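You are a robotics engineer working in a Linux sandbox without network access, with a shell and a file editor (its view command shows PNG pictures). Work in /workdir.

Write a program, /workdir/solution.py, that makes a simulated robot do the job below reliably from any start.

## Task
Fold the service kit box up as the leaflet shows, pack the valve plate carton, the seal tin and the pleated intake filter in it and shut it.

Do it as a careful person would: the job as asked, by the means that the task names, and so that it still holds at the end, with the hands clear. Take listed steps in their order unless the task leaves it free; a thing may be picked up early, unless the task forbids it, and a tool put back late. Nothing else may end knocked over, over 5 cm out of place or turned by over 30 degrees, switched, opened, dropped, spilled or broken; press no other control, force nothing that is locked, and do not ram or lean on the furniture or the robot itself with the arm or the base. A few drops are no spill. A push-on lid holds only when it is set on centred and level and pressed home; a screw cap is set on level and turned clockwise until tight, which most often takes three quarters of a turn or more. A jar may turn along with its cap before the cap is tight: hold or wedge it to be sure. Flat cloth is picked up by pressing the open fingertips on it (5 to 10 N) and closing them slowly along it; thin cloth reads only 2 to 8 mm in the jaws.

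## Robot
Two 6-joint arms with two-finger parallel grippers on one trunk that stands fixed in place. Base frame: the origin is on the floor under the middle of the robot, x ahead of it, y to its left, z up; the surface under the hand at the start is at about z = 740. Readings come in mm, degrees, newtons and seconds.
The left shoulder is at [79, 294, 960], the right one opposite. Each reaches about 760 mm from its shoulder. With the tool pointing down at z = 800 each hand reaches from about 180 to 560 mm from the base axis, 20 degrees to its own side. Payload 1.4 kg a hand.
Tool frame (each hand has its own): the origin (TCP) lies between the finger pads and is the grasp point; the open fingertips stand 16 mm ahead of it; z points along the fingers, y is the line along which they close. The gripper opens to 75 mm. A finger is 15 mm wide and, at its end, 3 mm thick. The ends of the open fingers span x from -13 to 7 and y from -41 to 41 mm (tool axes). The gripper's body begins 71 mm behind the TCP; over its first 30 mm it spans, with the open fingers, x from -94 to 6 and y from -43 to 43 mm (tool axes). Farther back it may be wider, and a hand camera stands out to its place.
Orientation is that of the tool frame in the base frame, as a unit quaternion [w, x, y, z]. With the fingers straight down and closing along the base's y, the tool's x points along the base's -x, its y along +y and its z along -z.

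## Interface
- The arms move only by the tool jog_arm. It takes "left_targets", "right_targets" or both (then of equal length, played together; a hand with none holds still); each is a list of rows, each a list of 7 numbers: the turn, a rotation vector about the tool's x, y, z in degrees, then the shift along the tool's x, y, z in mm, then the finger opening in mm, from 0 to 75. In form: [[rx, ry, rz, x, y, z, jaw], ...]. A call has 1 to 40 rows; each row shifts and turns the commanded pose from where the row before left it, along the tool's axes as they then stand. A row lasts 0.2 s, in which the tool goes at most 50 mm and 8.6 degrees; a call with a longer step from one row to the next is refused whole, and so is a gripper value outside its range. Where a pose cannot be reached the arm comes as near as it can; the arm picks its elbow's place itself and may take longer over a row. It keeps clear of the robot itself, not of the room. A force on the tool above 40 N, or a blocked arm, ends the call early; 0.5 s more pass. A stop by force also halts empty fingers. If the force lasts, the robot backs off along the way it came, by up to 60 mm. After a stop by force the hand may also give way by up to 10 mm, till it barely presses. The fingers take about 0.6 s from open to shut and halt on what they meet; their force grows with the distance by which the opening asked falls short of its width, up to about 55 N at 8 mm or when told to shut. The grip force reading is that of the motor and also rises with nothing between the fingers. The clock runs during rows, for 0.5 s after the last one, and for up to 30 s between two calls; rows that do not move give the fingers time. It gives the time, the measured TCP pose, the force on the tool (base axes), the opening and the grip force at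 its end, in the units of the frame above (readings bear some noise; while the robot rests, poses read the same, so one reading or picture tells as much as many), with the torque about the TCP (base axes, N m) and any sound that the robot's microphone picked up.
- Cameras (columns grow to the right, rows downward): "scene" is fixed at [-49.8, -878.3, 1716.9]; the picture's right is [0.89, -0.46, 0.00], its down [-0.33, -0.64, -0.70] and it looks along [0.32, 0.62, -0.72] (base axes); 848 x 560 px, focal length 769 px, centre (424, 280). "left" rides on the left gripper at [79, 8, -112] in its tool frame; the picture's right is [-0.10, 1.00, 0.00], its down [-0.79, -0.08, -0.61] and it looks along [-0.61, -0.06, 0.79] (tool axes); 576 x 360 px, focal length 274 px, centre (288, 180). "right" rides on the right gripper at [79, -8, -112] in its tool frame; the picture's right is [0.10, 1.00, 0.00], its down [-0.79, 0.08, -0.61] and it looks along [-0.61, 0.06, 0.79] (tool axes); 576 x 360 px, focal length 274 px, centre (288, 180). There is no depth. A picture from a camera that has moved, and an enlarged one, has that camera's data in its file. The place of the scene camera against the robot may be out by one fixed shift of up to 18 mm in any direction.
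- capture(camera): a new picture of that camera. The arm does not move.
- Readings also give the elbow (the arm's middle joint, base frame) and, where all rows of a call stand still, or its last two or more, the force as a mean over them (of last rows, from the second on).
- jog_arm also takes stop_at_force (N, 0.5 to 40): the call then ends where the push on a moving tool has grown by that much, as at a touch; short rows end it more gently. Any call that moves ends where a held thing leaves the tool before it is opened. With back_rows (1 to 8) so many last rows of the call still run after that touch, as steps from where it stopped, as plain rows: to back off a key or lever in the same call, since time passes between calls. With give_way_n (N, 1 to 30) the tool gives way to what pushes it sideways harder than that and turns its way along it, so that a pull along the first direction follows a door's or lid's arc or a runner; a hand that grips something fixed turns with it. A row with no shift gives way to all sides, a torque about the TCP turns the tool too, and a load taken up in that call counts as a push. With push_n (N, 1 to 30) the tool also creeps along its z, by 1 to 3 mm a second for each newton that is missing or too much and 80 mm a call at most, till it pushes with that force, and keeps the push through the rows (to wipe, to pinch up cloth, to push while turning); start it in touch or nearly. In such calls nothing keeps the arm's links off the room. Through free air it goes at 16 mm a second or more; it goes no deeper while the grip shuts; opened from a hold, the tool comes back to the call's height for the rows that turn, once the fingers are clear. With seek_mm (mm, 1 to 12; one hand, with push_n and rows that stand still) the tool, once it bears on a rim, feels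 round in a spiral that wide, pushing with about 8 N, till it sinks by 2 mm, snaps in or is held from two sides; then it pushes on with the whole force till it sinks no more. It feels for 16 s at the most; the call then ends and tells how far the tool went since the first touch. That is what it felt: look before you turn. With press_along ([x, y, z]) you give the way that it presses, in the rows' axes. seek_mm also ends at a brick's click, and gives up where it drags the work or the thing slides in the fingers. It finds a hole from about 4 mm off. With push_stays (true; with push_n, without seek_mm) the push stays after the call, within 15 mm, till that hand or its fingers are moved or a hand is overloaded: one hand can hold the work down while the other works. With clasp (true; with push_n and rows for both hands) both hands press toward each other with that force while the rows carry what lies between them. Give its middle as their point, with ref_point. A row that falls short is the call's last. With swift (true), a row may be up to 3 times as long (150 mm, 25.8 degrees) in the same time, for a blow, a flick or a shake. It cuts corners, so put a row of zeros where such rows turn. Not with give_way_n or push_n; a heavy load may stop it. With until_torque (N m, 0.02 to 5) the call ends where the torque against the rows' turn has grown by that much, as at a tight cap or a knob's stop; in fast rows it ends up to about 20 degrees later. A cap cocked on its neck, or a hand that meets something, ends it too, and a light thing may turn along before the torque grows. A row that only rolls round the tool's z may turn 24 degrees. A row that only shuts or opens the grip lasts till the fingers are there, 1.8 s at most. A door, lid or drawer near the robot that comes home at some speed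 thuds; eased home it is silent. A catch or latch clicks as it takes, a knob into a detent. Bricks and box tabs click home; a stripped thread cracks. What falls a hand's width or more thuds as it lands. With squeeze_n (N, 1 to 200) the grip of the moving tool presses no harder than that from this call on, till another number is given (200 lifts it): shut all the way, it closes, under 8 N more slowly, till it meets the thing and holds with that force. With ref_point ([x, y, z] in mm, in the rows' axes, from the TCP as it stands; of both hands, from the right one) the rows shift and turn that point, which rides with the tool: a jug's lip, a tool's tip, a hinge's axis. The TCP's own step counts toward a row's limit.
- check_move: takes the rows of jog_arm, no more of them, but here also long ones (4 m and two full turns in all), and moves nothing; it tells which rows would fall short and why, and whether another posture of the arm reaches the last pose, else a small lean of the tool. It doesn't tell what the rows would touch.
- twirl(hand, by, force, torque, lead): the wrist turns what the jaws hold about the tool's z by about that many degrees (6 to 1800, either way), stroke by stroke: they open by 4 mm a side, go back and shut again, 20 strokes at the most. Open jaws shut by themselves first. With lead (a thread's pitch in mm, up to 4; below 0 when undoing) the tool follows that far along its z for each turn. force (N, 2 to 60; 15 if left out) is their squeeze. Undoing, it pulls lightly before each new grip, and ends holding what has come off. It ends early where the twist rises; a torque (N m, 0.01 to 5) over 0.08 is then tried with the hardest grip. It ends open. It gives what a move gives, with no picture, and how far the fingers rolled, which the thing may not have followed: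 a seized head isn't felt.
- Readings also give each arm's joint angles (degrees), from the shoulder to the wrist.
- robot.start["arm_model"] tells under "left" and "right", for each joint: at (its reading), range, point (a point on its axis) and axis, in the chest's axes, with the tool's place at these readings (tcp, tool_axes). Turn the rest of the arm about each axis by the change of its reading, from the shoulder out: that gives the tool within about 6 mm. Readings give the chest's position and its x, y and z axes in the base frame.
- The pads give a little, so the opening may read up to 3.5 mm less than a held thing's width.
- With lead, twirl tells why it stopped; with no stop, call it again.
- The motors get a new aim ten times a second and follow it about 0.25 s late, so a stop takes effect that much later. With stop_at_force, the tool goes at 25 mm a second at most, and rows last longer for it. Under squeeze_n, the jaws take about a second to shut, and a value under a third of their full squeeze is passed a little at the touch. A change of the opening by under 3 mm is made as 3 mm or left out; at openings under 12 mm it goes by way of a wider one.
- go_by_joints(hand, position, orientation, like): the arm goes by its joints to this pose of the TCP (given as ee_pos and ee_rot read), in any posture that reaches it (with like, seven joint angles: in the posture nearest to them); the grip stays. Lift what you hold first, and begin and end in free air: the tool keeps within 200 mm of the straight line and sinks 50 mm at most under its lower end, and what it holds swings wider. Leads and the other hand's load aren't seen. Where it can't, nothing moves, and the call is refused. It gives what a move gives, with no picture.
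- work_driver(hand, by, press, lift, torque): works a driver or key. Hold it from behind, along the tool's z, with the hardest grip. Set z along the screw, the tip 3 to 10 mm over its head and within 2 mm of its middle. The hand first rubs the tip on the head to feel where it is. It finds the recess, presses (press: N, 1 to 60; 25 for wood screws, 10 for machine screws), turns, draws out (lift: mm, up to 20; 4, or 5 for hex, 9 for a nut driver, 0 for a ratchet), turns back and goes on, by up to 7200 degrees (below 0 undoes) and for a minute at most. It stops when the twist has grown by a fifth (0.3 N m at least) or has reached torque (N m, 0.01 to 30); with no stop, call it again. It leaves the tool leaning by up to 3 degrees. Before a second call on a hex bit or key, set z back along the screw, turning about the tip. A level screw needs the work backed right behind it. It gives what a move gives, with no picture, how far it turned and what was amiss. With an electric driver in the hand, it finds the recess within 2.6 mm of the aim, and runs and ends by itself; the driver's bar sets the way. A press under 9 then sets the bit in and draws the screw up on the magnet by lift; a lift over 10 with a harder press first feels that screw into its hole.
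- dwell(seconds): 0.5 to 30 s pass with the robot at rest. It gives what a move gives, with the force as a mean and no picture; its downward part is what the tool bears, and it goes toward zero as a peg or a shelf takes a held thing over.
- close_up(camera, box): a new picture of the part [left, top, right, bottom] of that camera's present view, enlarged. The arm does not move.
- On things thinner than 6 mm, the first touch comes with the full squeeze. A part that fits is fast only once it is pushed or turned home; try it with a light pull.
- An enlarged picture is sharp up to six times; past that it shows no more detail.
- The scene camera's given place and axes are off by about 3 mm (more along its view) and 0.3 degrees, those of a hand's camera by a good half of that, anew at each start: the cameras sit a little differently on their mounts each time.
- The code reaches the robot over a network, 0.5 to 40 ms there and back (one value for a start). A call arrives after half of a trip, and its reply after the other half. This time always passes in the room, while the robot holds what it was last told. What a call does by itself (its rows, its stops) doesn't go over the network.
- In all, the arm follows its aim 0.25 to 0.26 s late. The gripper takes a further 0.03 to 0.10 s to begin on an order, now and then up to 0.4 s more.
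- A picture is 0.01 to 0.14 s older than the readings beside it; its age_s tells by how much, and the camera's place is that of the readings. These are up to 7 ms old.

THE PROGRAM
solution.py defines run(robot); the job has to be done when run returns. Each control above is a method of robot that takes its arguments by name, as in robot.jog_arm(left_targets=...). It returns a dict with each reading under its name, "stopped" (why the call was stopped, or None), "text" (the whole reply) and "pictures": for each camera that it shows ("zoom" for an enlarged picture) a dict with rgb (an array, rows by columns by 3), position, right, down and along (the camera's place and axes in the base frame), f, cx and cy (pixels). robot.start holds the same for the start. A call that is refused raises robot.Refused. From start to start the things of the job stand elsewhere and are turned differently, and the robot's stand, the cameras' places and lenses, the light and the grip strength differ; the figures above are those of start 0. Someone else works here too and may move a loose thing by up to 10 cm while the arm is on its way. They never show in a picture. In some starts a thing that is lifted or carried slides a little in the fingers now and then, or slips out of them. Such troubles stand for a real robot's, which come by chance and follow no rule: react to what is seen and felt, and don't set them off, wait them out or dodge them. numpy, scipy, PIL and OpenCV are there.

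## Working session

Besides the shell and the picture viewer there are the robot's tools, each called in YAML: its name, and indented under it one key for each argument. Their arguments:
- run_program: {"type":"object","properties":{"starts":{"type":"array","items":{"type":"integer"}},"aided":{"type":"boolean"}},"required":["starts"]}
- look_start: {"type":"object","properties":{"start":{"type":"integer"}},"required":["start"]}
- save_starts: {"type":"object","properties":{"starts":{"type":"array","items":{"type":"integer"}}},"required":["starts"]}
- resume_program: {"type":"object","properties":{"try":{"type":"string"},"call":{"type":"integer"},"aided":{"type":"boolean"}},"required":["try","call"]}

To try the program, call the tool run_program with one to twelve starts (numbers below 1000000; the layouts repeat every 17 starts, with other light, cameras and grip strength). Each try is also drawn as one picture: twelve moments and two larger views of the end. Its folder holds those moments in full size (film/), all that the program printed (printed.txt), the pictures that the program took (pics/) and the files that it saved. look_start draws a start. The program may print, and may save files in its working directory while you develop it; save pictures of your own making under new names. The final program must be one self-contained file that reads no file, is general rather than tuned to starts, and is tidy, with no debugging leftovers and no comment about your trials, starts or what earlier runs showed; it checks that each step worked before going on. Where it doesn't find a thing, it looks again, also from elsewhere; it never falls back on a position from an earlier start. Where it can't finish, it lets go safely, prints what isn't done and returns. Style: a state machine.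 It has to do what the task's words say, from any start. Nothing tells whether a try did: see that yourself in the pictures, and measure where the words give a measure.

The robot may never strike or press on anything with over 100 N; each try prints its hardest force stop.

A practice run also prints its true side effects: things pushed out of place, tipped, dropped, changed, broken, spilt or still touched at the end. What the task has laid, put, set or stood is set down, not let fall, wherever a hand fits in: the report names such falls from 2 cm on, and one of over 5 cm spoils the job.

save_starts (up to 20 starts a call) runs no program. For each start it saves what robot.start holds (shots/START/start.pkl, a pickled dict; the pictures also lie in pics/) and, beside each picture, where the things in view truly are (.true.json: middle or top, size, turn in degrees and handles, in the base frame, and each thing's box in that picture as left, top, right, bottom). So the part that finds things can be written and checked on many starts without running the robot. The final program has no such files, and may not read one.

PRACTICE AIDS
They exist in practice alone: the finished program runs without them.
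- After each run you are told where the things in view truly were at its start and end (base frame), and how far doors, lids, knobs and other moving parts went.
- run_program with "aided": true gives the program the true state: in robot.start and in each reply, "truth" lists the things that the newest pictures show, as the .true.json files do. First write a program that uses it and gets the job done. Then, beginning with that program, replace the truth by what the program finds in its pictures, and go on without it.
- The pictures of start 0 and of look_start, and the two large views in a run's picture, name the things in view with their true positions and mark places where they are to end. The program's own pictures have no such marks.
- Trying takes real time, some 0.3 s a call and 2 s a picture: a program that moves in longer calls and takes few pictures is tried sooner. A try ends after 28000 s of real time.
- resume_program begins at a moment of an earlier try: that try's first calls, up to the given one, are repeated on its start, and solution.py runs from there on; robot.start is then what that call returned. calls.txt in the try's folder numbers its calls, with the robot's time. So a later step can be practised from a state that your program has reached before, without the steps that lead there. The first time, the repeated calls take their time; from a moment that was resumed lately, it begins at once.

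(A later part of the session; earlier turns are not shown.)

```bash
cd /workdir; cat dev/job.py
```

```text
from rig import *
def about(p,turn): R=rv(turn); return pose(R,p-R@np.array(p,float))
def rad(a): return math.radians(a)
class Job:
    def __init__(s,rig): s.rig=rig; s.near=1; s.front,s.rear='left','right'
    def check(s,ok,why):
        if not ok: raise Trouble(why)
    def other(s,h): return H[1-H.index(h)]
    def orient(s):
        s.near=1 if math.cos(rad(s.rig.x[26]))<0 else -1; s.front,s.rear=H[::s.near]
    def way(s,p,lean=(0,0),cam=None,force=(0,0,0),jaw=None,finger=None,gap=None):
        """A way point in the box's frame. lean: degrees that the hand's top leans to +x and +y; cam: where its camera's side faces; finger: the one on that side."""
        B=s.rig.box(); R=B[:3,:3]; cam=(s.near,0) if cam is None else cam
        z=-unit([math.tan(rad(lean[0])),math.tan(rad(lean[1])),1]); y=unit(np.cross(z,[*cam,0])); A=np.column_stack([np.cross(y,z),y,z])
        pt=TIP if finger is None or not np.any(finger) else np.array([0,np.sign(y[:2]@finger)*(jaw if gap is None else gap)/2,16])
        return Way(at(R@A,ap(B,p),pt),R@np.array(force,float),jaw,pt)
    def go(s,h,ways,**kw): s.rig.move({h:ways},**kw)
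    def rise(s,h,z=110,jaw=None):
        T=s.rig.arm[h].aim(); up=max(0,TABLE+z-ap(T,TIP)[2]); return Way(shift(T,[0,0,up]),jaw=jaw)
    def fly(s,h,way,z=90,rest=2):
        """Up, across by the joints and down to way."""
        s.go(h,s.rise(h,z),speed=35); over=copy.copy(way); over.T=shift(way.T,[0,0,max(0,TABLE+z-ap(way.T,TIP)[2])])
        s.go(h,[over,way],speed=40,turn=8,joints=True,rest=rest)
    def park(s,h,jaw=75):
        side=1 if h=='left' else -1; s.fly(h,Way(at(axes([0,0,-1],[-1,0,0]),[290,side*380,TABLE+170]),jaw=jaw),rest=0)
    def hold(s,h,p,lean=28,force=20,look=True):
        side=1 if h==s.rear else -1; W=lambda z,**k:s.way([*p,z],(0,side*lean),**k)
        s.fly(h,W(75,jaw=75 if look else 0))
        if look: s.rig.see(h)
        s.go(h,[W(75,jaw=0)]*2+[W(14)],speed=20,rest=1); s.go(h,[W(3),W(3,force=(0,0,-6))],speed=4,rest=1); s.go(h,W(3,force=(0,-side*force*lean/140,-force)))
    def unhold(s,h):
        a=s.rig.arm[h]; s.go(h,[Way(a.aim()),s.rise(h,80)],speed=30)
    def crease(s,name,along):
        """Point on a flat panel's crease, its outward direction and the panel's width."""
        sg=1 if name[-1]=='+' else -1
        if name[:4]=='side': return np.array([sg*86.5,along]),np.array([sg,0.]),48.5
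        if name[:4]=='wing': return np.array([sg*82,along]),np.array([sg,0.]),40.3
        if name=='flap': return np.array([along,252.4]),np.array([0,1.]),41.8
        return np.array([along,-123.]),np.array([0,-1.]),49.
    def station(s,h,name,along,lean):
        o,n,L=s.crease(name,along); side=1 if h==s.rear else -1
        cam,base=((0,side),np.array([0,side*lean])) if n[0] else ((s.near,0),np.array([s.near*lean,0]))
        def W(r,z,tilt=0,finger=1,push=(0,0),**kw): return s.way([*(o+r*n),z],base+tilt*n,cam,[*(push[0]*n),push[1]],finger=finger*n,**kw)
        return W,L
    def pry(s,h,name,along,down=25,squeeze=14):
        """Pinch between the panel's edge and the card behind its crease, and tip the edge up off the mat."""
        g=s.rig; W,L=s.station(h,name,along,0); r=L+6-75; o=''
        s.fly(h,W(r,25,4,-1,jaw=75),z=75); g.see(h); s.go(h,W(r,9,4,-1,jaw=75),rest=2); g.settle(h)
        s.go(h,[W(r,3,4,-1,jaw=75),W(r,3,4,-1,(0,-5),jaw=75)],speed=3,rest=1); s.go(h,W(r,3,4,-1,(0,-12),jaw=75)); s.go(h,W(r,3,3.5,-1,(-4,-20),jaw=75))
        g.grip(h,0,11); best=-1
        for a in (0,5,10,15,20,25,30,35):
            if g.gap(h)<L-4: break
            best=a; gap=g.gap(h); c,n=L*math.cos(rad(a)),L*math.sin(rad(a)); r=min(0,c-math.sqrt(gap**2-n**2))
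            s.go(h,W(r,3,-math.degrees(math.atan2(n-3,c-r)),-1,(-4,-down),jaw=0,gap=gap),squeeze_n=squeeze); o+=f" |{g.gap(h):.0f}/{g.last[h+'_finger_force']:.0f}/{g.tang()[name]:.0f}"
        g.call('dwell',seconds=1); held=g.gap(h)>L-4
        g.show(o,h); g.sd[name]=6; g.loosen(1.5,.7); best-=0 if held else 5
        s.go(h,W(r-5,25,-6,-1,jaw=75),squeeze_n=200); g.ang[name]=max(g.ang.get(name,0),.6*(best-12)); s.check(best>=25,'slipped')
    def stroke(s,h,name,W,L,low,stop):
        """Lead a raised panel along its arc with one finger pad, never far ahead of where the finger has got to."""
        g=s.rig; arm=g.arm[h]; first=min(g.ang[name],80); rise=lambda a:L*(math.sin(rad(a))-math.sin(rad(first))); low=max(low,.7*L-rise(90)); top=low+rise(90)-1.5
        def arc(a,gain=1,now=None):
            b=a if now is None else min(a,now+8); out=np.array([math.cos(rad(b)),math.sin(rad(b))]); moment=np.interp(a,[90,140],[190,125])*np.interp(a,[first,first/.65+5],[.3,1])
            force=gain*moment/np.interp(a,[70,92],[L,top])*np.array([-out[1],out[0]])-np.interp(b,[20,45,65,85,110,130],[5,3.5,2,0,0,1.5])*out
            return W(*((L*math.cos(rad(a)),low+rise(a)) if a<90 else (top*math.cos(rad(a))+1.5,top*math.sin(rad(a))+1.5+max(0,a-140)/8)),force)
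        edge=L*math.cos(rad(first)); s.go(h,[W(edge+12,62)]*3+[W(edge+12,low+16),W(edge+8,low)],rest=2); g.settle(h); g.show('by',h)
        s.go(h,[W(edge,low),arc(first)],speed=4); angles=np.arange(first,182,3); path=np.array([ap(w.T,w.pt) for w in map(arc,angles)]); now,gain=first,1; o=''
        for _ in range(14):
            s.go(h,[arc(min(now+d,stop+10,180),gain,now) for d in (10,20)],speed=6); was=now; tip=ap(arm.now(),arm.pt)-SAG*arm.force
            now=angles[np.linalg.norm(path-tip,axis=1).argmin()]; gain=min(1.8,gain+.2) if now<was+8 else max(1,gain-.2); o+=f" |{now:.0f}/{g.tang()[name]:.0f}/{gain:.1f}"
            if now>=stop or now>stop-16 and gain>1.3: break
        g.show(o,h); g.call('dwell',seconds=3 if now>100 else 1); g.show('held',h); g.ang[name]=max(first,.65*now-(8 if now<90 else 0)); g.sd[name]=8
        a=min(now,130); out=L*math.cos(rad(g.ang[name]))+12; s.go(h,[Way(shift(arm.aim(),[0,0,4]),pt=arm.pt),W(out,top+3),W(out,70,jaw=75)],speed=15)
    def fold(s,h,name,along,hold,lean=15,tilt=6,stop=128,enough=74):
        g=s.rig; P,L=s.station(h,name,along,lean); W=lambda r,z,push=(0,0),jaw=36:P(r,z,tilt,1,push,jaw=jaw)
        s.fly(h,W(L+5,65,jaw=75),z=70,rest=1)
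        if hold: s.hold(s.other(h),*hold)
        for _ in range(5):
            g.see(h,scan=name); g.show(f'seen {g.ang[name]:.0f}',h)
            if g.ang[name]>=enough: return
            s.stroke(h,name,W,L,3.5+lean/8,70 if g.ang[name]<28 else stop)
        raise Trouble('the panel does not stay up')
    def drag(s,h,name,goal):
        """Take the blank by a standing side and set it down at goal (x, y, yaw)."""
        g=s.rig; W,L=s.station(h,name,35,15)
        s.fly(h,W(5,75,5,0,jaw=50)); g.see(h,free={name:5}); s.go(h,W(4,27,5,0,jaw=50),rest=1)
        g.grip(h,0,30); g.show('grip',h)
        s.check(0.5<g.gap(h)<8,'no wall')
        g.x[24:]=[*goal[:2],g.x[26]+(goal[2]-g.x[26]+180)%360-180]; g.loosen(6,3)
        a=g.arm[h]; s.go(h,[Way(shift(a.aim(),[0,0,4])),W(4,31,5,0),W(4,27,5,0)],speed=15,turn=4,rest=2); g.show('there',h)
        s.go(h,[W(4,27,5,0,jaw=50)]*3+[W(5,80,5,0,jaw=75)],squeeze_n=200); g.see(h,free={name:5}); g.show('left',h)
    def ear(s,h,end,sg,stop=138,wait=4):
        """Take a standing ear from above and turn it in about its crease."""
        g=s.rig; name=('bear' if end>0 else 'fear')+'+-'[sg<0]; side='side'+name[-1]; flip=-1 if sg==s.near else 1; now=g.ang.get(name,0); first=now
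        def W(a,z=31,jaw=0,up=88):
            F=lambda a:frames({side:up,name:a})[name]
            cam=flip*end*F(max(a,first))[:2,1]
            return s.way([*ap(F(a),[sg*(85+z),end*(108+4*flip),1.5])[:2],z],cam*(12 if flip<0 else 0),cam,jaw=jaw)
        while first<now+40 and not g.easy(h,W(now).T): first+=5
        up=min(88,g.ang[side]+4); s.fly(h,W(now,65,44,up),z=75); g.see(h,free={side:4}); up=min(88,g.ang[side]+4); s.go(h,W(now,jaw=44,up=up),speed=15,rest=1)
        s.go(h,W((now+first)/2,jaw=25,up=up+2)); g.grip(h,0,25); s.check(0.5<g.gap(h)<9,'no ear')
        s.go(h,[W(a) for a in np.linspace(first,stop,9)],turn=8,rest=2); g.show(f'over {first}',h)
        g.call('dwell',seconds=wait); rest=g.ang[name]=.62*(stop-10); g.sd[name]=5
        s.go(h,[W(a) for a in np.linspace(stop,rest+3,4)[1:]]+[W(rest+3,jaw=30,up=up)]*3+[W(rest+3,70,30,up)],turn=8,speed=20,squeeze_n=200); g.show('done',h)
    def rock(s,h,sg,angle=38,wait=3):
        """Take a front ear, seat it on the base and tip the box up, so that the table bends the front wall's crease."""
        g=s.rig
        def W(seat,a=0,z=0,jaw=0,push=0):
            w=s.way([sg*47,-71,34+z],jaw=jaw,force=(0,0,-push)); B=g.box()
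            w.T=B@about([0,-71.6,0],[a,0,0])@about([sg*86.5,0,1.5],[0,-sg*seat,0])@about([sg*88,-68,0],[0,0,-sg*seat*.3])@inv(B)@w.T; return w
        s.fly(h,W(0,0,40,40),z=75); g.see(h); s.go(h,W(0,0,0,40),speed=15,rest=1); g.grip(h,0,30); g.show('grip',h); s.check(0.5<g.gap(h)<9,'no ear')
        s.go(h,[W(14),W(14,push=8)],turn=4,rest=1); g.show('seat',h)
        for a in (10,20,30,angle): s.go(h,W(14,a,push=8),speed=15,turn=3); g.show('up',h)
        g.zoom([0,0,60],200)
        g.call('dwell',seconds=wait); g.ang['front']=.6*(angle-12)
        s.go(h,[W(14,a,push=8) for a in np.linspace(angle,0,6)[1:]]+[W(14),W(4)],speed=20,turn=5,rest=1); g.show('down',h)
        s.go(h,[W(4,jaw=40)]*3+[W(4,0,50,40)],squeeze_n=200); g.loosen(4,2); s.check(g.see(h,free={'front':6}),'lost'); g.show('left',h)
    def curl(s,h):
        """With the front wall held flat, bend the crease at its top."""
        g=s.rig; o=s.other(h); W=lambda y,z,force=(0,0),lean=34:s.way([-10,y,z],(0,-lean),None,[0,*force],0)
        s.fly(h,W(-200,40),z=80,rest=1); g.see(h,free={'front':5}); s.go(h,[W(-185,10),W(-162,10)],speed=12,rest=2); g.show('by',h)
        s.hold(o,(19,-99),28,16)
        s.go(h,[W(-154,14,(2,1)),W(-144,24,(4,2)),W(-132,33,(5,1))],speed=5); g.show('bent',h)
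        for y,z in ((-120,37),(-110,35),(-104,32)): g.track(h,W(y,z,lean=38),9); g.show('bent',h)
        g.zoom([0,-90,40],110); g.call('dwell',seconds=3)
        s.go(h,[W(-140,34),W(-165,25)],speed=15); g.show('back',h); s.unhold(o); g.ang.update(front=12,top=60,inner=3); g.show('free',h)
    def span(s,outer,inner,lead,force=(0,0)):
        """The open hand with its two fingertips at these (y, z); the load is on the leading one (-1 outer, 1 inner)."""
        d=np.subtract(inner,outer); return s.way([8,*(inner if lead>0 else outer)],(0,-math.degrees(math.atan2(d[1],d[0]))),None,[0,*force],min(75,np.linalg.norm(d)),(0,lead))
    def roll(s,h):
        """Raise the front wall with the outer finger, turn the inner wall down with the other and squeeze it home."""
        g=s.rig; s.hold(s.other(h),(25,14),24,look=False)
        W=lambda y,z,force=(0,0),lean=30:s.way([8,y,z],(0,-lean),None,[0,*force],75,(0,-1))
        s.go(h,[s.rise(h,85),W(-140,70)],speed=25); g.see(h,free={'front':5,'top':10}); s.go(h,W(-134,4),speed=15,rest=2); g.settle(h); g.show('by',h)
        s.go(h,[W(-121,4),W(-119,5,(2,1)),W(-115,12,(3,2)),W(-107,22,(3,2))],speed=5); g.show('up',h)
        for y,z,lean in ((-96,30,32),(-86,35,36),(-80,37,42)): g.track(h,W(y,z,lean=lean)); g.show('up',h)
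        g.track(h,W(-77,38,lean=45),tries=3); g.show('upright',h); g.zoom([0,-70,40],90)
        s.go(h,[s.span(o,i,1,f) for o,i,f in (((-79,38),(-33,80),(5,0)),((-79,38),(-33,64),(3,-2)),((-77,36),(-31,50),(2,-6)),((-76,30),(-33,35),(1,-7)),((-75,24),(-42,24),(0,-5)))],speed=5); g.show('rolled',h)
        W=lambda z,y,**k:s.way([8,y,z],**k)
        s.go(h,[W(22,-60,jaw=27,force=(0,0,-4)),W(6,-60,jaw=27,force=(0,0,-7))],speed=4,rest=1); g.show('down',h)
        s.go(h,W(6,-62)); g.grip(h,0,30); g.grip(h,0,200); s.go(h,W(7,-68),rest=2); g.show('pinch',h); locked=g.gap(h)<12
        g.grip(h,36); s.go(h,s.rise(h,90)); s.check(locked,'the tabs are not in their slots'); g.ang.update({'front':90,'top':90,'inner':90,'side+':89,'side-':89,'fear+':90,'fear-':90})
    def seat(s,h):
        """Press the double wall's top, so that the tabs sink fully into their slots."""
        W=lambda z,**k:s.way([0,-66,z],cam=(0,-1 if h==s.front else 1),**k)
        s.fly(h,W(70,jaw=0),z=80,rest=0); s.go(h,[W(58),W(51),W(51,force=(0,0,-14))],speed=5,rest=2); s.rig.show('seat',h); s.go(h,[W(51),W(85)])
    def take(s,h):
        """Grip the box by its double wall."""
        g=s.rig; s.fly(h,s.way([0,-68,75],jaw=50),z=s.top()); g.see(h); s.go(h,s.way([0,-68,25],jaw=50),speed=15,rest=1); g.grip(h,0,30); s.check(6<g.gap(h)<13,'no wall'); g.grip(h,0,200)
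    def carry(s,h,goal,press=0):
        """Slide the gripped box to goal (x, y, yaw)."""
        g=s.rig; g.x[24:]=[*goal[:2],g.x[26]+(goal[2]-g.x[26]+180)%360-180]; g.loosen(5,2)
        s.go(h,[Way(shift(g.arm[h].aim(),[0,0,3])),s.way([0,-68,28]),s.way([0,-68,25]),s.way([0,-68,25],force=(0,0,-press))],speed=15,turn=4,rest=2); g.show('there',h)
    def leave(s,h):
        s.go(h,[s.way([0,-68,25])]+[s.way([0,-68,25],jaw=50)]*3+[s.way([0,-68,80],jaw=75)]); s.rig.see(h); s.rig.show('left',h)
    def top(s):
        """A height that clears the box."""
        F=frames(s.rig.ang); return 30+max(ap(F[n],SAMPLES[n][0])[:,2].max() for n in F)
    def tip(s,h,angle=72):
        """Tip the gripped box over backwards, its back crease pressed on the table, which bends the back wall up."""
        g=s.rig; B=g.box()
        def W(a,load=1):
            T=B@about([0,71.6,1.5],[-a,0,0])@inv(B)@s.way([0,-68,25]).T; down=load*np.interp(a,[0,50],[4,9])
            return Way(T,B[:3,:3]@[0,.3*down,-down],pt=ap(inv(T)@B,[0,71.6+200/down,0]))
        for a in (10,25,40,55,angle): s.go(h,W(a),speed=15,turn=5); g.show('tipped',h)
        g.zoom([0,80,80],150); g.call('dwell',seconds=4); g.ang['back']=.62*(angle-10); g.sd.update(back=6,lid=4); g.loosen(4,2)
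        s.go(h,[W(a,.4) for a in np.linspace(angle,0,6)[1:]],speed=18,turn=6,rest=1); g.show('down',h)
    def pin(s,h):
        """Hold the box down by the top of its double wall."""
        W=lambda z,y=-64,jaw=0,**k:s.way([0,y,z],(0,-42),jaw=jaw,**k)
        s.fly(h,W(85,-85,75),z=s.top()); s.rig.see(h); s.go(h,[W(85,-85)]*2+[W(66)],speed=20,rest=2); s.rig.settle(h)
        s.go(h,[W(53),W(53,force=(0,0,-6))],speed=4,rest=1); s.go(h,W(53,force=(0,3,-18))); s.rig.show('pin',h)
    def lean_on(s):
        """Raise the back wall and bring the lid half way down with the open rear hand."""
        g=s.rig; h,o=s.rear,s.front; R=g.box()[:3,:3]
        W=lambda y,z,lean=56,force=(0,0),jaw=58:s.way([0,y,z],(0,lean),None,[0,*force],jaw,(0,1))
        s.fly(h,W(290,18),z=s.top()); g.show('behind',h)
        s.go(h,[W(y,z,56,(f,-1)) for y,z,f in ((235,18,0),(195,55,-1),(150,44,-1),(110,38,-3),(72,36,-6))],speed=10); g.show('in',h)
        s.go(h,[W(72,35,50,(-6,-3)),W(73,35,46,(-3,-4))],speed=10,turn=3); g.show('roll',h)
        T=g.arm[o].aim(); s.go(o,[Way(T),Way(shift(T,R@[0,-20,15])),Way(shift(T,R@[0,-60,50]))],speed=15); g.show('unpinned',h)
    def tuck(s):
        """One finger leads the lid down while the other turns the flap in behind the double wall."""
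        g=s.rig; h,o=s.front,s.rear; F=frames({'back':90,'lid':63,'flap':g.ang['flap']})
        V=lambda y,z,lean,force=(0,0):s.way([8,y,z],(0,-lean),None,[0,*force],45,(0,-1))
        back=lambda lean,push:s.way([0,73,35],(0,lean),None,[0,-push,-4],58,(0,1))
        y,z=ap(F['flap'],[0,280,0])[1:]+[-7,0]; lean=math.degrees(math.asin((51.3+(26-y)*math.tan(rad(27))-z)/45))
        s.go(h,[V(-150,165,20),V(y,165,lean),V(y,135,lean)],speed=25); s.go(h,V(y,z,lean),speed=12,rest=2); g.settle(h); g.show('on lid',h)
        g.move({h:[V(y+8,z-1,lean,(1,0)),V(-60,z-4,14,(2.5,0)),V(-53,90,15,(3,0))],o:[back(46,3),back(46,5)]},speed=5,rest=1); g.show('push',h,o)
        g.track(h,V(-53,90,15),tries=2,tol=3); g.show('in',h,o); g.zoom([0,-30,70],80)
        push=(g.box()[:3,:3].T@g.arm[h].force)[1]
        g.move({h:[V(-54,72,14,(push,-1)),V(-55,59,10,(push,-2))],o:[back(42,5),back(37,5)]},speed=6,rest=1); g.show('down',h,o); g.zoom([0,-30,70],80)
        g.move({h:[V(-64,60,10,(1,-2)),V(-78,61,10,(0,-2))],o:[back(37,3),back(37,2)]},speed=5); g.show('open',h)
        s.go(h,[V(-76,56,3,(0,-4)),V(-74,50,1,(0,-8))],speed=5,rest=2); g.show('down',h); g.zoom([0,-10,50],110)
        s.go(o,[Way(g.arm[o].aim()),Way(shift(g.arm[o].aim(),g.box()[:3,:3]@[0,60,30]))]); g.show('off',o)
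        s.go(h,[Way(g.arm[h].aim()),s.rise(h,140)]); g.show('off',h); g.call('dwell',seconds=5); g.show('later',h); g.zoom([0,-10,40],110)
```

```bash
cd /workdir; cat dev/dbg.py dev/dry.py dev/vt.py dev/lay.py; cat solution.py; ls runs | tail -20; cat dev/card.py | head -60
```

```text
# development wrapper: logs, truth, resume
from job import *
import traceback
SHOWN={}; MARGIN=[False]; VERB=[False]
class DevRig(Rig):
    def __init__(s,robot):
        s.n=0; s.truth={}; s.snaps={}; s.log=[]; s.job=None; s.scene={k:v for k,v in robot.start['pictures'].get('scene',{}).items() if k!='rgb'}
        super().__init__(robot); s.take(robot.start); s.picno=0
    def take(s,r):
        for t in r.get('truth',[]): s.truth[t['name'].replace('service kit box ','')]=t
    def keep(s):
        skip=('robot','snaps','log','last','job','rig')
        s.snaps[s.n]=pickle.dumps([{k:v for k,v in o.__dict__.items() if k not in skip} for o in (s,s.job)])
    def call(s,name,**kw):
        if s.n not in s.snaps: s.keep()
        r=super().call(name,**kw); s.n+=1; s.take(r)
        s.log.append((s.n,name,kw,{k:v for k,v in r.items() if k!='pictures'},{h:dict(q=a.q.copy(),want=a.want.copy(),off=a.off.copy()) for h,a in s.arm.items()}))
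        odd=[l for l in r['text'].split('\n') if l and name in('jog_arm','dwell') and not re.match(r'(left|right)(_| joints allow)|chest|clock|stops so',l)]
        if odd: print('TEXT',s.n,odd)
        return r
    def play(s,*a,**k):
        try: return super().play(*a,**k)
        finally: s.keep()
    def see(s,h,c=None,free=None,scan=None):
        c=s.picture(h) if c is None else c
        pickle.dump(dict(c={k:v for k,v in c.items()},x=s.x.copy(),P=s.P.copy(),ang=dict(s.ang),free=free,sd=dict(s.sd),true=s.tang(),box=s.truth.get('service kit box'),arm=s.arm[h],h=h),open(f'see_{s.n:03d}.pkl','wb'))
        ok=super().see(h,c,free,scan); s.keep()
        if not ok or VERB[0]: print('  see',s.n,*s.fitted,'B',s.x[24:],'' if ok else 'FAILED')
        return ok
    def cheat(s): s.ang.update(s.tang()); s.sd={k:1.5 for k in s.sd}
    def tang(s): return {k:s.truth[n]['now'] for k,n in TRUE.items() if n in s.truth}
    def zoom(s,p,half=100):
        c=s.scene; p=ap(s.box(),p); u=proj(c,p); k=half*c['f']/np.linalg.norm(p-c['position'])
        x=np.clip(u[0],k*1.5,848-k*1.5); y=np.clip(u[1],k,560-k)
        s.call('close_up',camera='scene',box=[int(b) for b in (x-k*1.5,y-k,x+k*1.5,y+k)])
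    def margin(s,h):
        o=''; a=s.arm[h]; d=ap(s.arm[H[1-H.index(h)]].cmd,[-43,0,-150])-ap(a.cmd,[-43,0,-150])
        for tag,v in (('arm',unit(d*[1,1,0])),('body',np.array([-1.,0,0]))):
            if tag=='body' and a.cmd[0,3]>380 or tag=='arm' and np.linalg.norm(d)>300: continue
            t=s.call('check_move',**{h+'_targets':[[0,0,0,*map(float,a.cmd[:3,:3].T@v*5),float(a.jaw)]]*8})['text']; m=re.search(r'row (\d+): the arm would',t)
            if m: o+=f' !{tag}{5*int(m[1])-5}'
        return o
    def show(s,tag,*hs):
        t=s.truth.get('service kit box',{}); B=s.box(); o=f'{tag} #{s.n}'
        for h in hs:
            a=s.arm[h]; p=ap(a.now(),a.pt); o+=f" {h[0]}{ap(inv(B),p).round().astype(int)} e{(B[:3,:3].T@(p-ap(a.aim(),a.pt))).round().astype(int)} ff{(B[:3,:3].T@a.force).round().astype(int)} g{s.gap(h):.0f}"+(s.margin(h) if MARGIN[0] else '')
        print(o,'|',*[int(v) for v in t.get('centre',[])],t.get('yaw'),' '.join(f'{k}={v:.0f}' for k,v in s.tang().items() if abs(v-SHOWN.get(k,0))>1.5))
        SHOWN.update({k:v for k,v in s.tang().items() if abs(v-SHOWN.get(k,0))>1.5})
def develop(robot,main,run=None,call=None):
    g=DevRig(robot); job=Job(g); g.job=job
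    if not run:
        t=g.truth['service kit box']; g.x[24:]=[*t['centre'][:2],t['yaw']]; g.P[24:,24:]=np.diag([1,1,.2]); job.orient()
        for h in H: g.see(h,robot.start['pictures'][h])
    else:
        snaps=pickle.load(open(glob.glob(f'/workdir/runs/{run}_*/snaps.pkl')[0],'rb')); a,b=pickle.loads(snaps[call])
        g.__dict__.update(a); job.__dict__.update(b); g.snaps={k:v for k,v in snaps.items() if k<=call}; g.take(robot.start)
    if type(robot).__name__=='Fake': robot.bind(g)
    try: main(job,g)
    except Trouble as e: print('TROUBLE',e); g.show('end',*H)
    except Exception: traceback.print_exc(file=sys.stdout)
    g.keep(); pickle.dump(g.snaps,open('snaps.pkl','wb')); pickle.dump(g.log,open('log.pkl','wb'))
import glob,sys
def retry(j,h,f,*a,**k):
    for i in range(4):
        try: return f(h,*a,**k)
        except Trouble as e: print('TROUBLE',e); j.go(h,j.rise(h,40,75),squeeze_n=200)
    raise Trouble('gave up')
# dry run of solution.py on ideal kinematics: catches code errors, reach and arm-arm guard trouble
import sys; sys.path.insert(0,'/workdir/dev')
import dbg,os
from dbg import *
class Fake:
    def __init__(s,st):
        s.start=pickle.load(open(f'/workdir/shots/{st}/start.pkl','rb')); s.t=0; s.g=None; s.warned=set()
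        s.start['truth']=json.load(open(f'/workdir/shots/{st}/pics/000_scene.true.json'))['things']
    def bind(s,g): s.g=g; s.T={h:g.arm[h].cmd.copy() for h in H}; s.q={h:g.arm[h].q.copy() for h in H}; s.jaw={h:g.arm[h].jaw for h in H}
    def reply(s):
        r={'text':'','stopped':None,'clock':s.t,'pictures':{}}
        for h in H:
            x,y,z,w=Rot.from_matrix(s.T[h][:3,:3]).as_quat(); q=np.zeros(7); q[IDX]=s.q[h]
            r.update({h+'_ee_pos':s.T[h][:3,3],h+'_ee_rot':[w,x,y,z],h+'_joint angles':q,h+'_force':np.zeros(3),h+'_finger_gap':s.jaw[h] or 55,h+'_finger_force':0})
        return r
    def jog_arm(s,left_targets=None,right_targets=None,**kw):
        R={h:r for h,r in zip(H,(left_targets,right_targets)) if r}; worst={}
        for i in range(len(next(iter(R.values())))):
            for h,rows in R.items():
                r=rows[i]; s.T[h]=s.T[h]@pose(rv(r[:3]),r[3:6]); s.jaw[h]=r[6]; k=s.g.arm[h].kin; s.q[h],e=k.ik(s.T[h],s.q[h])
                m=np.minimum(s.q[h]-k.lim[:,0],k.lim[:,1]-s.q[h])
                if m.min()<4: worst[h+' limit']=(int(m.argmin())+1,s.q[h].round())
                if s.q[h][2]<30: worst[h+' stretched']=s.q[h].round()
                for p in ([-43,0,-170],[-43,0,-100],[79,0,-112],[-43,0,-240]):
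                    P=ap(s.T[h],p)
                    if P[0]<158+45 and 825-45<P[2]<870+45 and abs(P[1])<470: worst[h+' plate']=P.round()
            d=min(np.linalg.norm(ap(s.T['left'],[-43.6,0,-a])-ap(s.T['right'],[-43.6,0,-b])) for a in (170,240) for b in (170,240))
            if d<150: worst['guard']=min(round(d),worst.get('guard',999))
            s.t+=.2
        s.t+=.5
        if worst: print('   !!',s.g.n+1,worst)
        return s.reply()
    def dwell(s,seconds): s.t+=seconds; return s.reply()
    def capture(s,camera): r=s.reply(); r['pictures'][camera]=None; return r
    def close_up(s,**k): return s.reply()
import json
if __name__=='__main__':
    os.makedirs('/tmp/dry',exist_ok=True); os.chdir('/tmp/dry'); dbg.DRY=True
    DevRig.see=lambda s,*a,**k:True
    if len(sys.argv)<3: DevRig.show=lambda s,*a:None
    Job.check=lambda s,ok,why:None; DevRig.cheat=lambda s:None
    ns={}; exec(open('/workdir/solution.py').read(),ns); f=Fake(sys.argv[1] if len(sys.argv)>1 else 6); ns['run'](f); print('dry time',round(f.t),'calls',f.g.n)
# offline vision test on survey pickles / start pictures
import sys,pickle,glob,time,json
exec(''.join(open(f'/workdir/src/p{i}.py').read() for i in (1,2)))
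np.set_printoptions(precision=1,suppress=True,linewidth=170)
class A:
    def __init__(s,start,h):
        s.chain=Chain(start,h); w,x,y,z=start[h+'_ee_rot']; T=pose(Rotation.from_quat([x,y,z,w]).as_matrix(),start[h+'_ee_pos'])
        s.joints=s.last_seen=s.chain.solve(T,s.chain.zero)[0]; s.mount=inverse(T)@Picture(h,start['pictures'][h]).read; s.errors=np.zeros(6)
NAMES={'carton':'valve plate carton','tin':'seal tin','filter':'pleated intake filter'}
def test(tag,start,pics,truth):
    arms={h:A(start,h) for h in HANDS}; b=Belief(arms); t=truth['service kit box']; print('==',tag)
    for h,d in pics:
        t0=time.time(); p=Picture(h,d); ok=b.update(p); r,w=p.agreement(*b.view(p,b.state)); t1=time.time()
        o=f'{h[0]} {int(ok)} {r.sum()}/{w.sum()} box err {np.r_[b.place[:2]-t["centre"][:2],wrap(b.place[2]-t["yaw"])]} {t1-t0:.1f}s'
        for n in ITEMS:
            f=p.find_item(n)
            if f and NAMES[n] in truth: tt=truth[NAMES[n]]; o+=f' {n} {(f[0][:2]-tt["centre"][:2]).round()}'+(f'{(f[0][2]-tt["yaw"]+90)%180-90:.0f}' if n=='carton' else '')
        print(o,f'{time.time()-t1:.1f}s')
if __name__=='__main__':
  if sys.argv[1]=='s':
    for f in sorted(glob.glob('/workdir/runs/074*/survey.pkl')): test(f,*pickle.load(open(f,'rb')))
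  else:
    for st in range(17):
        s=pickle.load(open(f'/workdir/shots/{st}/start.pkl','rb')); T={t['name']:t for t in json.load(open(f'/workdir/shots/{st}/pics/000_scene.true.json'))['things']}
        test(st,s,[(h,s['pictures'][h]) for h in HANDS[::-1]],T)
import json,glob,pickle,numpy as np
for st in range(17):
    T={}
    for f in glob.glob(f'/workdir/shots/{st}/pics/*.true.json'):
        for t in json.load(open(f))['things']: T.setdefault(t['name'],dict(t,cams=''))['cams']+=f.split('_')[-1][0]
    o=f'{st:2d}'
    for n in ('service kit box','valve plate carton','seal tin','pleated intake filter'):
        t=T.get(n); o+=f" | {t['centre'][0]:.0f},{t['centre'][1]:.0f},{t['yaw']:.0f} {t['cams']}" if t else ' | -'
    print(o,[n for n in T if 'service kit' not in n and n not in('valve plate carton','seal tin','pleated intake filter')], pickle.load(open(f'/workdir/shots/{st}/start.pkl','rb'))['pictures']['scene']['position'])
import sys; sys.path.insert(0,'/workdir/dev')
from dbg import *
def run(robot):
    g=DevRig(robot); j=Job(g); g.job=j; pics=[(h,robot.start['pictures'][h]) for h in H]
    W=lambda h,x,z,p:Way(at(rv([0,-p,0])@axes([0,0,-1],[-1,0,0]),[x,230*(1-2*H.index(h)),TABLE+z]))
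    for x,z,p in ((255,245,0),(360,265,22)):
        g.move({h:W(h,x,z,p) for h in H},speed=45,turn=8,joints=True,rest=2)
        for h in H: pics.append((h,g.picture(h)))
    for n in ('seal tin','pleated intake filter','valve plate carton'):
        if n not in g.truth: continue
        p=np.array(g.truth[n]['centre']); h=H[int(p[1]<0)]; d=p[:2]-g.arm[h].kin.P[0,:2]; r=np.linalg.norm(d); d=np.r_[d/r,0]; t=rad(np.interp(r,[200,260,440,570],[-15,0,0,22]))
        try: j.fly(h,Way(at(axes(d*math.sin(t)-[0,0,math.cos(t)],-d),p+[0,0,65]))); pics.append((h,g.picture(h)))
        except Trouble as e: print(e)
    start={k:v for k,v in robot.start.items() if k!='pictures'}; start['pictures']=dict(robot.start['pictures'])
    pickle.dump((start,pics,g.truth),open('survey.pkl','wb'))
058_start6
059_start6
060_start6
061_start6
062_start6
063_start6
064_start6
065_start6
066_start6
067_start6
068_start6
069_start6
070_start6
071_start6
072_start6
073_start6
074_start10
074_start11
074_start3
074_start4
from lib import *
import cv2
THICK=3.0
def mirror(half): return half+[(-x,y) for x,y in half[::-1]]
def flip(p): return [(-x,y) for x,y in p[::-1]]
SIDE=[(86.5,-68.2),(135,-68.2),(135,68.2),(86.5,68.2)]
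FEAR=[(90,-68.2),(90,-127),(123.3,-127),(133.2,-107.2),(133.2,-68.2)]
BEAR=[(90,68.2),(133.2,68.2),(133.2,105),(123.3,124.8),(90,124.8)]
WING=[(82,127),(91,128.7),(98.5,134),(106.5,143),(114.5,155),(122.3,171),(122.3,232.3),(82,248)]
# name: parent, point on crease, axis, outline (counter-clockwise, flat blank)
PANELS={
 'base':(None,(0,0),(1,0),mirror([(86.5,-71.6),(86.5,71.6)])),
 'front':('base',(0,-71.6),(-1,0),mirror([(87.8,-119.6),(87.8,-71.6)])),
 'top':('front',(0,-119.6),(-1,0),mirror([(84.5,-126.6),(84.5,-119.6)])),
 'inner':('top',(0,-126.6),(-1,0),mirror([(30,-172),(32,-175),(63,-175),(65,-172),(81,-172),(84.3,-126.6)])),
 'back':('base',(0,71.6),(1,0),mirror([(87,71.6),(87,120.5)])),
 'lid':('back',(0,119.7),(1,0),mirror([(83,119.7),(83,254.5)])),
 'flap':('lid',(0,252.4),(1,0),mirror([(78,252.4),(65.6,294.2)])),
 'side+':('base',(86.5,0),(0,-1),SIDE),'side-':('base',(-86.5,0),(0,1),flip(SIDE)),
 'fear+':('side+',(111,-68.2),(-1,0),FEAR),'fear-':('side-',(-111,-68.2),(-1,0),flip(FEAR)),
 'bear+':('side+',(111,68.2),(1,0),BEAR),'bear-':('side-',(-111,68.2),(1,0),flip(BEAR)),
 'wing+':('lid',(82,186),(0,-1),WING),'wing-':('lid',(-82,186),(0,1),flip(WING))}
TRUE={'front':'front wall','top':'wall top','inner':'inner wall','back':'back wall','lid':'lid','flap':'lid flap','side+':'right side','side-':'left side','fear+':'right front ear','fear-':'left front ear','bear+':'right back ear','bear-':'left back ear','wing+':'right lid wing','wing-':'left lid wing'}
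def frames(ang):
    F={}
    for n,(par,p,a,_) in PANELS.items():
        if par is None: F[n]=np.eye(4); continue
        R=rv(np.array([*a,0.])*ang.get(n,0)); p=np.array([*p,THICK/2]); F[n]=F[par]@pose(R,p-R@p)
    return F
def _samples():
    S={}
    for n,(_,_,_,poly) in PANELS.items():
        poly=np.array(poly,float); P=[];D=[]
        for a,b in zip(poly,np.roll(poly,-1,0)):
            L=np.linalg.norm(b-a); k=int(L/4)
            for i in range(k): P.append(a+(b-a)*(i+.5)/k); D.append((b-a)/L)
        S[n]=np.c_[P,np.zeros(len(P))],np.c_[D,np.zeros(len(P))]
    return S
SAMPLES=_samples()
def campose(c): return pose(Rot.from_matrix(np.column_stack([c['right'],c['down'],c['along']])).as_matrix(),c['position'])
def pix(c,P): z=np.maximum(P[...,2:],5); return P[...,:2]/z*c['f']+[c['cx']-.5,c['cy']-.5]
def mask(c,M,ang,names=PANELS):
    F=frames(ang); m=np.zeros(c['rgb'].shape[:2],'u1')
    for n in names:
        poly=np.array(PANELS[n][3],float); T=M@F[n]
        q=[np.round(np.clip(pix(c,ap(T,np.c_[poly,np.full(len(poly),z)])),-4000,4000)*16).astype('i4') for z in (0,THICK)]
        for a in q: cv2.fillPoly(m,[a],255,shift=4)
        for i in range(len(poly)): cv2.fillConvexPoly(m,np.array([q[0][i-1],q[0][i],q[1][i],q[1][i-1]]),255,shift=4)
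    return m
def look_up(im,u):
    u=np.asarray(u,'f4'); sh=u.shape[:-1]; u=u.reshape(len(u),-1,2)
    return cv2.remap(im,u[...,0],u[...,1],cv2.INTER_LINEAR,borderMode=cv2.BORDER_CONSTANT).reshape(sh)
def colours(c):
    if 'mat' not in c:
        im=cv2.GaussianBlur(c['rgb'].astype('f4'),(0,0),.8); r,g,b=im.transpose(2,0,1); s=r+g+b+15
        gr=(g-r)/s; rb=(r-b)/s
        c['mat']=np.clip((gr-.015)/.08,0,1)
        c['card']=np.clip((-gr-.02)/.03,0,1)*np.clip((rb-.07)/.04,0,1)
        c['gr']=g-r
    return c['mat'],c['card']
```

```bash
cd /workdir; python dev/lay.py; cat mont.py; ls runs/073_start6 | head -30; ls runs/074_start10 runs/074_start10/pics; for r in 042 046 050 052 053 066 071 073; do echo == $r; grep -v '^TEXT' runs/${r}_*/printed.txt | head -5 | cut -c1-200; done
```

```text
 0 | 354,42,173 srl | 424,-407,165 srl | - | 465,257,-92 srl [] [ -49.8 -878.3 1716.9]
 1 | 353,-59,165 srl | 449,-418,100 srl | 325,203,-12 srl | 482,158,-19 srl [] [ 139.8  660.  1125. ]
 2 | 328,17,-162 srl | 322,-381,70 srl | 227,267,28 srl | 412,248,58 srl [] [ 120.1  746.9 1091.5]
 3 | 418,14,-178 srl | 608,-255,-49 srl | 483,266,86 srl | 422,343,15 srl [] [ -20.6 1219.1 1914.6]
 4 | 529,46,-164 srl | 410,-447,-93 srl | 461,317,-37 srl | 580,330,173 srl [] [ 178.4  157.9 1854.3]
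 5 | 403,43,177 srl | 317,-491,-99 srl | 386,296,155 srl | 474,399,150 srl [] [  83.3 1087.2 1536. ]
 6 | 384,-87,168 srl | 414,-471,103 srl | 338,272,96 srl | 457,211,125 srl [] [ -41.3 -791.4 1230.3]
 7 | 354,-6,158 srl | 268,-383,-140 srl | 272,253,45 srl | 493,283,-54 srl [] [ -13.4 -622.5 1552.9]
 8 | 467,-16,166 srl | 529,-448,149 srl | 359,323,-147 srl | 512,214,-92 srl [] [ 239.8 -321.4 1757.7]
 9 | 318,-4,164 srl | 433,-431,-84 srl | 223,225,145 srl | 423,209,-81 srl [] [ 237.9 1159.7 1914.4]
10 | 280,-128,-179 srl | 223,-487,178 srl | 355,180,101 srl | 445,178,-106 srl [] [-181.3 -160.5 2097.4]
11 | 397,-147,-31 srl | 313,-492,-112 srl | 488,253,-161 srl | 261,148,-36 srl [] [  13.9  -43.3 1767.7]
12 | 389,83,180 srl | 466,-392,-173 srl | 345,322,12 srl | 435,335,116 srl [] [  77.3  -42.9 1748.5]
13 | 315,-67,-6 srl | 510,-363,-6 srl | 539,183,-40 srl | 357,286,142 srl [] [  82.    45.5 2074.6]
14 | 420,-27,-153 srl | 523,-523,-40 srl | 357,250,-17 srl | 434,339,108 srl [] [   6.7 -776.1 1412.5]
15 | 455,34,154 srl | 340,-411,-173 srl | 300,337,-147 srl | 535,376,-46 srl [] [ 129.3 -137.4 1811.6]
16 | 459,-34,-178 srl | 540,-422,66 srl | 525,221,13 srl | 608,147,64 srl [] [ 220.5 -215.  1727.2]
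#!/usr/bin/env python3
"""mont.py out.png cols width files...  -> montage"""
import sys,os
from PIL import Image, ImageDraw
import numpy as np
out,cols,w=sys.argv[1],int(sys.argv[2]),int(sys.argv[3]); fs=sys.argv[4:]
ims=[]
for f in fs:
    im=Image.open(f).convert('RGB'); im=im.resize((w,int(im.height*w/im.width)),Image.LANCZOS)
    g=float(os.environ.get('G','1'))
    if g!=1: im=Image.fromarray((255*(np.asarray(im)/255.)**g).astype('uint8'))
    ImageDraw.Draw(im).text((3,3),os.path.basename(f),fill=(255,255,0)); ims.append(im)
h=max(i.height for i in ims); rows=(len(ims)+cols-1)//cols
M=Image.new('RGB',(w*cols,h*rows))
for i,im in enumerate(ims): M.paste(im,((i%cols)*w,(i//cols)*h))
M.save(out)
calls.txt
film
film.png
log.pkl
pics
printed.txt
see_524.pkl
snaps.pkl
solution.py
runs/074_start10:
calls.txt
film
film.png
pics
printed.txt
solution.py
survey.pkl

runs/074_start10/pics:
000_left.json
000_left.png
000_right.json
000_right.png
000_scene.json
000_scene.png
002_left.json
002_left.png
003_right.json
003_right.png
005_left.json
005_left.png
006_right.json
006_right.png
010_left.json
010_left.png
013_left.json
013_left.png
017_right.json
017_right.png
== 042
57 56/10 |56/9 |56/9 |56/8 |56/6 |53/9 |52/6 #91 r[78 42  3] e[0 2 0] F[ 9  3 18] g52 | 374 -42 741 180.0 side+=25 side-=80
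by #104 r[142  44   4] e[ 0 -1  0] F[5 3 2] g75 | 374 -42 741 180.0 side+=8 side-=80
over #105 r[62 44 26] e[ 0 -1  0] F[10  4  3] g75 | 374 -42 741 180.0 side+=134 side-=80
done #107 r[103  45  76] e[-5  0  1] F[-1  1 -3] g75 | 374 -42 741 180.0 side+=78 side-=80
by #111 r[-87 109  28] e[1 1 0] F[1 2 4] g36 | 374 -42 741 180.0 side+=78 side-=80
== 046
  see 165 left 177 0.69 [ 0.5  0.2 -0.3  1.2  2.5  0.2] {} B [371.9 -41.9 180. ] FAILED
grip #167 l[ 49 -70  32] e[ 2  1 -2] F[ 3 -1  4] g2 | 373 -39 742 179.0 side+=78 side-=80 fear+=90 fear-=79 bear+=78 bear-=77
seat #168 l[ 37 -66  21] e[-3  2 -2] F[ 4 -3  7] g2 | 379 -44 742 179.0 side+=91 fear+=93
up #169 l[ 36 -70  22] e[-4  2 -1] F[-7  5  4] g2 | 379 -43 754 178.0 front=10
up #170 l[ 35 -74  22] e[-5  2 -1] F[-7  5  5] g2 | 379 -39 766 178.0 front=20 fear+=91
== 050
by #181 l[  -8 -163   10] e[ 2 -1  0] ff[0 0 0] g0 | 371 -37 742 177.0 front=18 side+=79 side-=80 fear+=80 fear-=78 bear+=78 bear-=77
bent #188 l[  -9 -131   39] e[1 1 6] ff[0 5 1] g0 | 371 -37 749 177.0 front=6 top=60 inner=12
bent #189 l[  -9 -117   41] e[1 3 4] ff[ 0  6 -1] g0 | 371 -37 749 177.0 top=81
bent #190 l[ -10 -101   37] e[0 9 2] ff[-1  7 -2] g0 | 371 -37 749 177.0 top=105 inner=10
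bent #191 l[  -9 -101   37] e[1 3 5] ff[-1  7 -3] g0 | 371 -37 749 177.0 
== 052
down #218 l[  6 -59   1] e[-2  1 -5] ff[ 0  0 -7] g27 | 371 -37 741 177.0 front=89 top=98 inner=60 side+=91 side-=90 fear+=90 fear-=90 bear+=78 bear-=77
    0.6 27.3 [89.4, 97.6, 59.5]
pinch #220 l[  6 -61   3] e[-2  1 -3] ff[0 0 0] g21 | 371 -37 741 177.0 top=84 inner=81 side+=89
    19.5 21.0 [88.6, 83.7, 81.2]
pinch #221 l[  7 -66   4] e[-1 -4 -2] ff[0 0 0] g8 | 371 -37 741 177.0 top=72 inner=108 side-=88
== 053
seat #233 l[ -1 -66  49] e[-1  0 -2] ff[  0   0 -14] g0 | 371 -37 742 177.0 front=90 top=83 inner=96 side+=89 side-=89 fear+=90 fear-=90 bear+=78 bear-=77
  see 237 left 142 0.18 [ 0.3  0.1 -0.3  1.7 -1.  -1.3] {} B [370.7 -36.3 177.3] 
  see 242 left 141 0.14 [ 0.3  0.1  0.3  2.9 -3.2 -2.9] {} B [372.4  37.2 179.9] 
left #242 l[ -8 -61  83] e[-4  4  3] ff[0 0 0] g75 | 373 34 742 180.0 
  see 245 right 112 0.12 [ 0.3  0.4  0.1  4.3 -0.2  0.1] {} B [371.   37.6 179.7] 
== 066
pin #545 l[ 24 -79  23] e[ 24  -5 -30] ff[  0   7 -16] g0 | 386 -28 741 180.0 front=89 top=84 inner=95 flap=102 side+=89 side-=90 fear+=90 fear-=90 bear+=77 bear-=72 wing+=99 wing-=99
over 71.9 #552 r[-72  26  33] e[-3 -3  2] ff[0 0 0] g2 | 392 -23 745 180.0 bear-=153
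done #555 r[-52  62  73] e[-7 -4  3] ff[0 0 0] g30 | 392 -23 742 180.0 bear-=90
over 77.1790912371384 #563 r[71 34 30] e[-1 -2 -1] ff[0 0 0] g2 | 388 -22 742 -178.0 bear+=152
done #567 r[43 60 74] e[-10  -6   4] ff[0 0 0] g30 | 385 -22 742 -177.0 bear+=89
== 071
by #412 r[ -1 293  15] e[-1  0  1] ff[0 0 0] g36 | 373 31 741 180.0 front=89 top=84 inner=95 flap=40 side+=89 side-=89 fear+=90 fear-=90 bear+=77 bear-=74 wing+=80 wing-=23
 |66/70/1.0 |90/102/1.0 #415 r[ -2 250  28] e[-2 -5 -1] ff[ 0 -6  1] g36 | 373 31 741 180.0 flap=102
held #416 r[ -2 249  29] e[-2 -6  0] ff[ 0 -6  1] g36 | 373 31 741 180.0 
by #423 r[ 97 212  28] e[0 0 0] ff[0 0 0] g36 | 373 31 741 180.0 flap=54
 |110/111/1.0 |134/139/1.0 |155/159/1.0 |167/172/1.0 #428 r[ 55 211   8] e[-2 -1  0] ff[ 0  0 -5] g36 | 373 31 741 180.0 wing+=172
== 073
pin #530 l[  3 -65  46] e[ 3 -1 -7] ff[  0   3 -18] g0 | 392 -28 741 -179.0 front=90 top=91 inner=88 back=27 flap=54 side+=90 side-=90 fear+=90 fear-=90 bear+=90 bear-=88 wing+=100 wing-=100
behind #532 r[  7 294  15] e[ 7  4 -3] ff[0 0 0] g57 | 392 -28 741 -179.0 
in #533 r[-1 69 40] e[-1 -3  4] ff[ 0 -6 -1] g57 | 392 -28 744 -179.0 back=91 lid=40 bear-=90
roll #534 r[ 0 72 32] e[ 0 -1 -3] ff[ 0 -3 -4] g57 | 392 -28 741 -179.0 lid=56
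unpinned #535 r[ 0 72 32] e[ 0 -1 -3] ff[ 0 -3 -4] g57 | 392 -28 741 -179.0 
```

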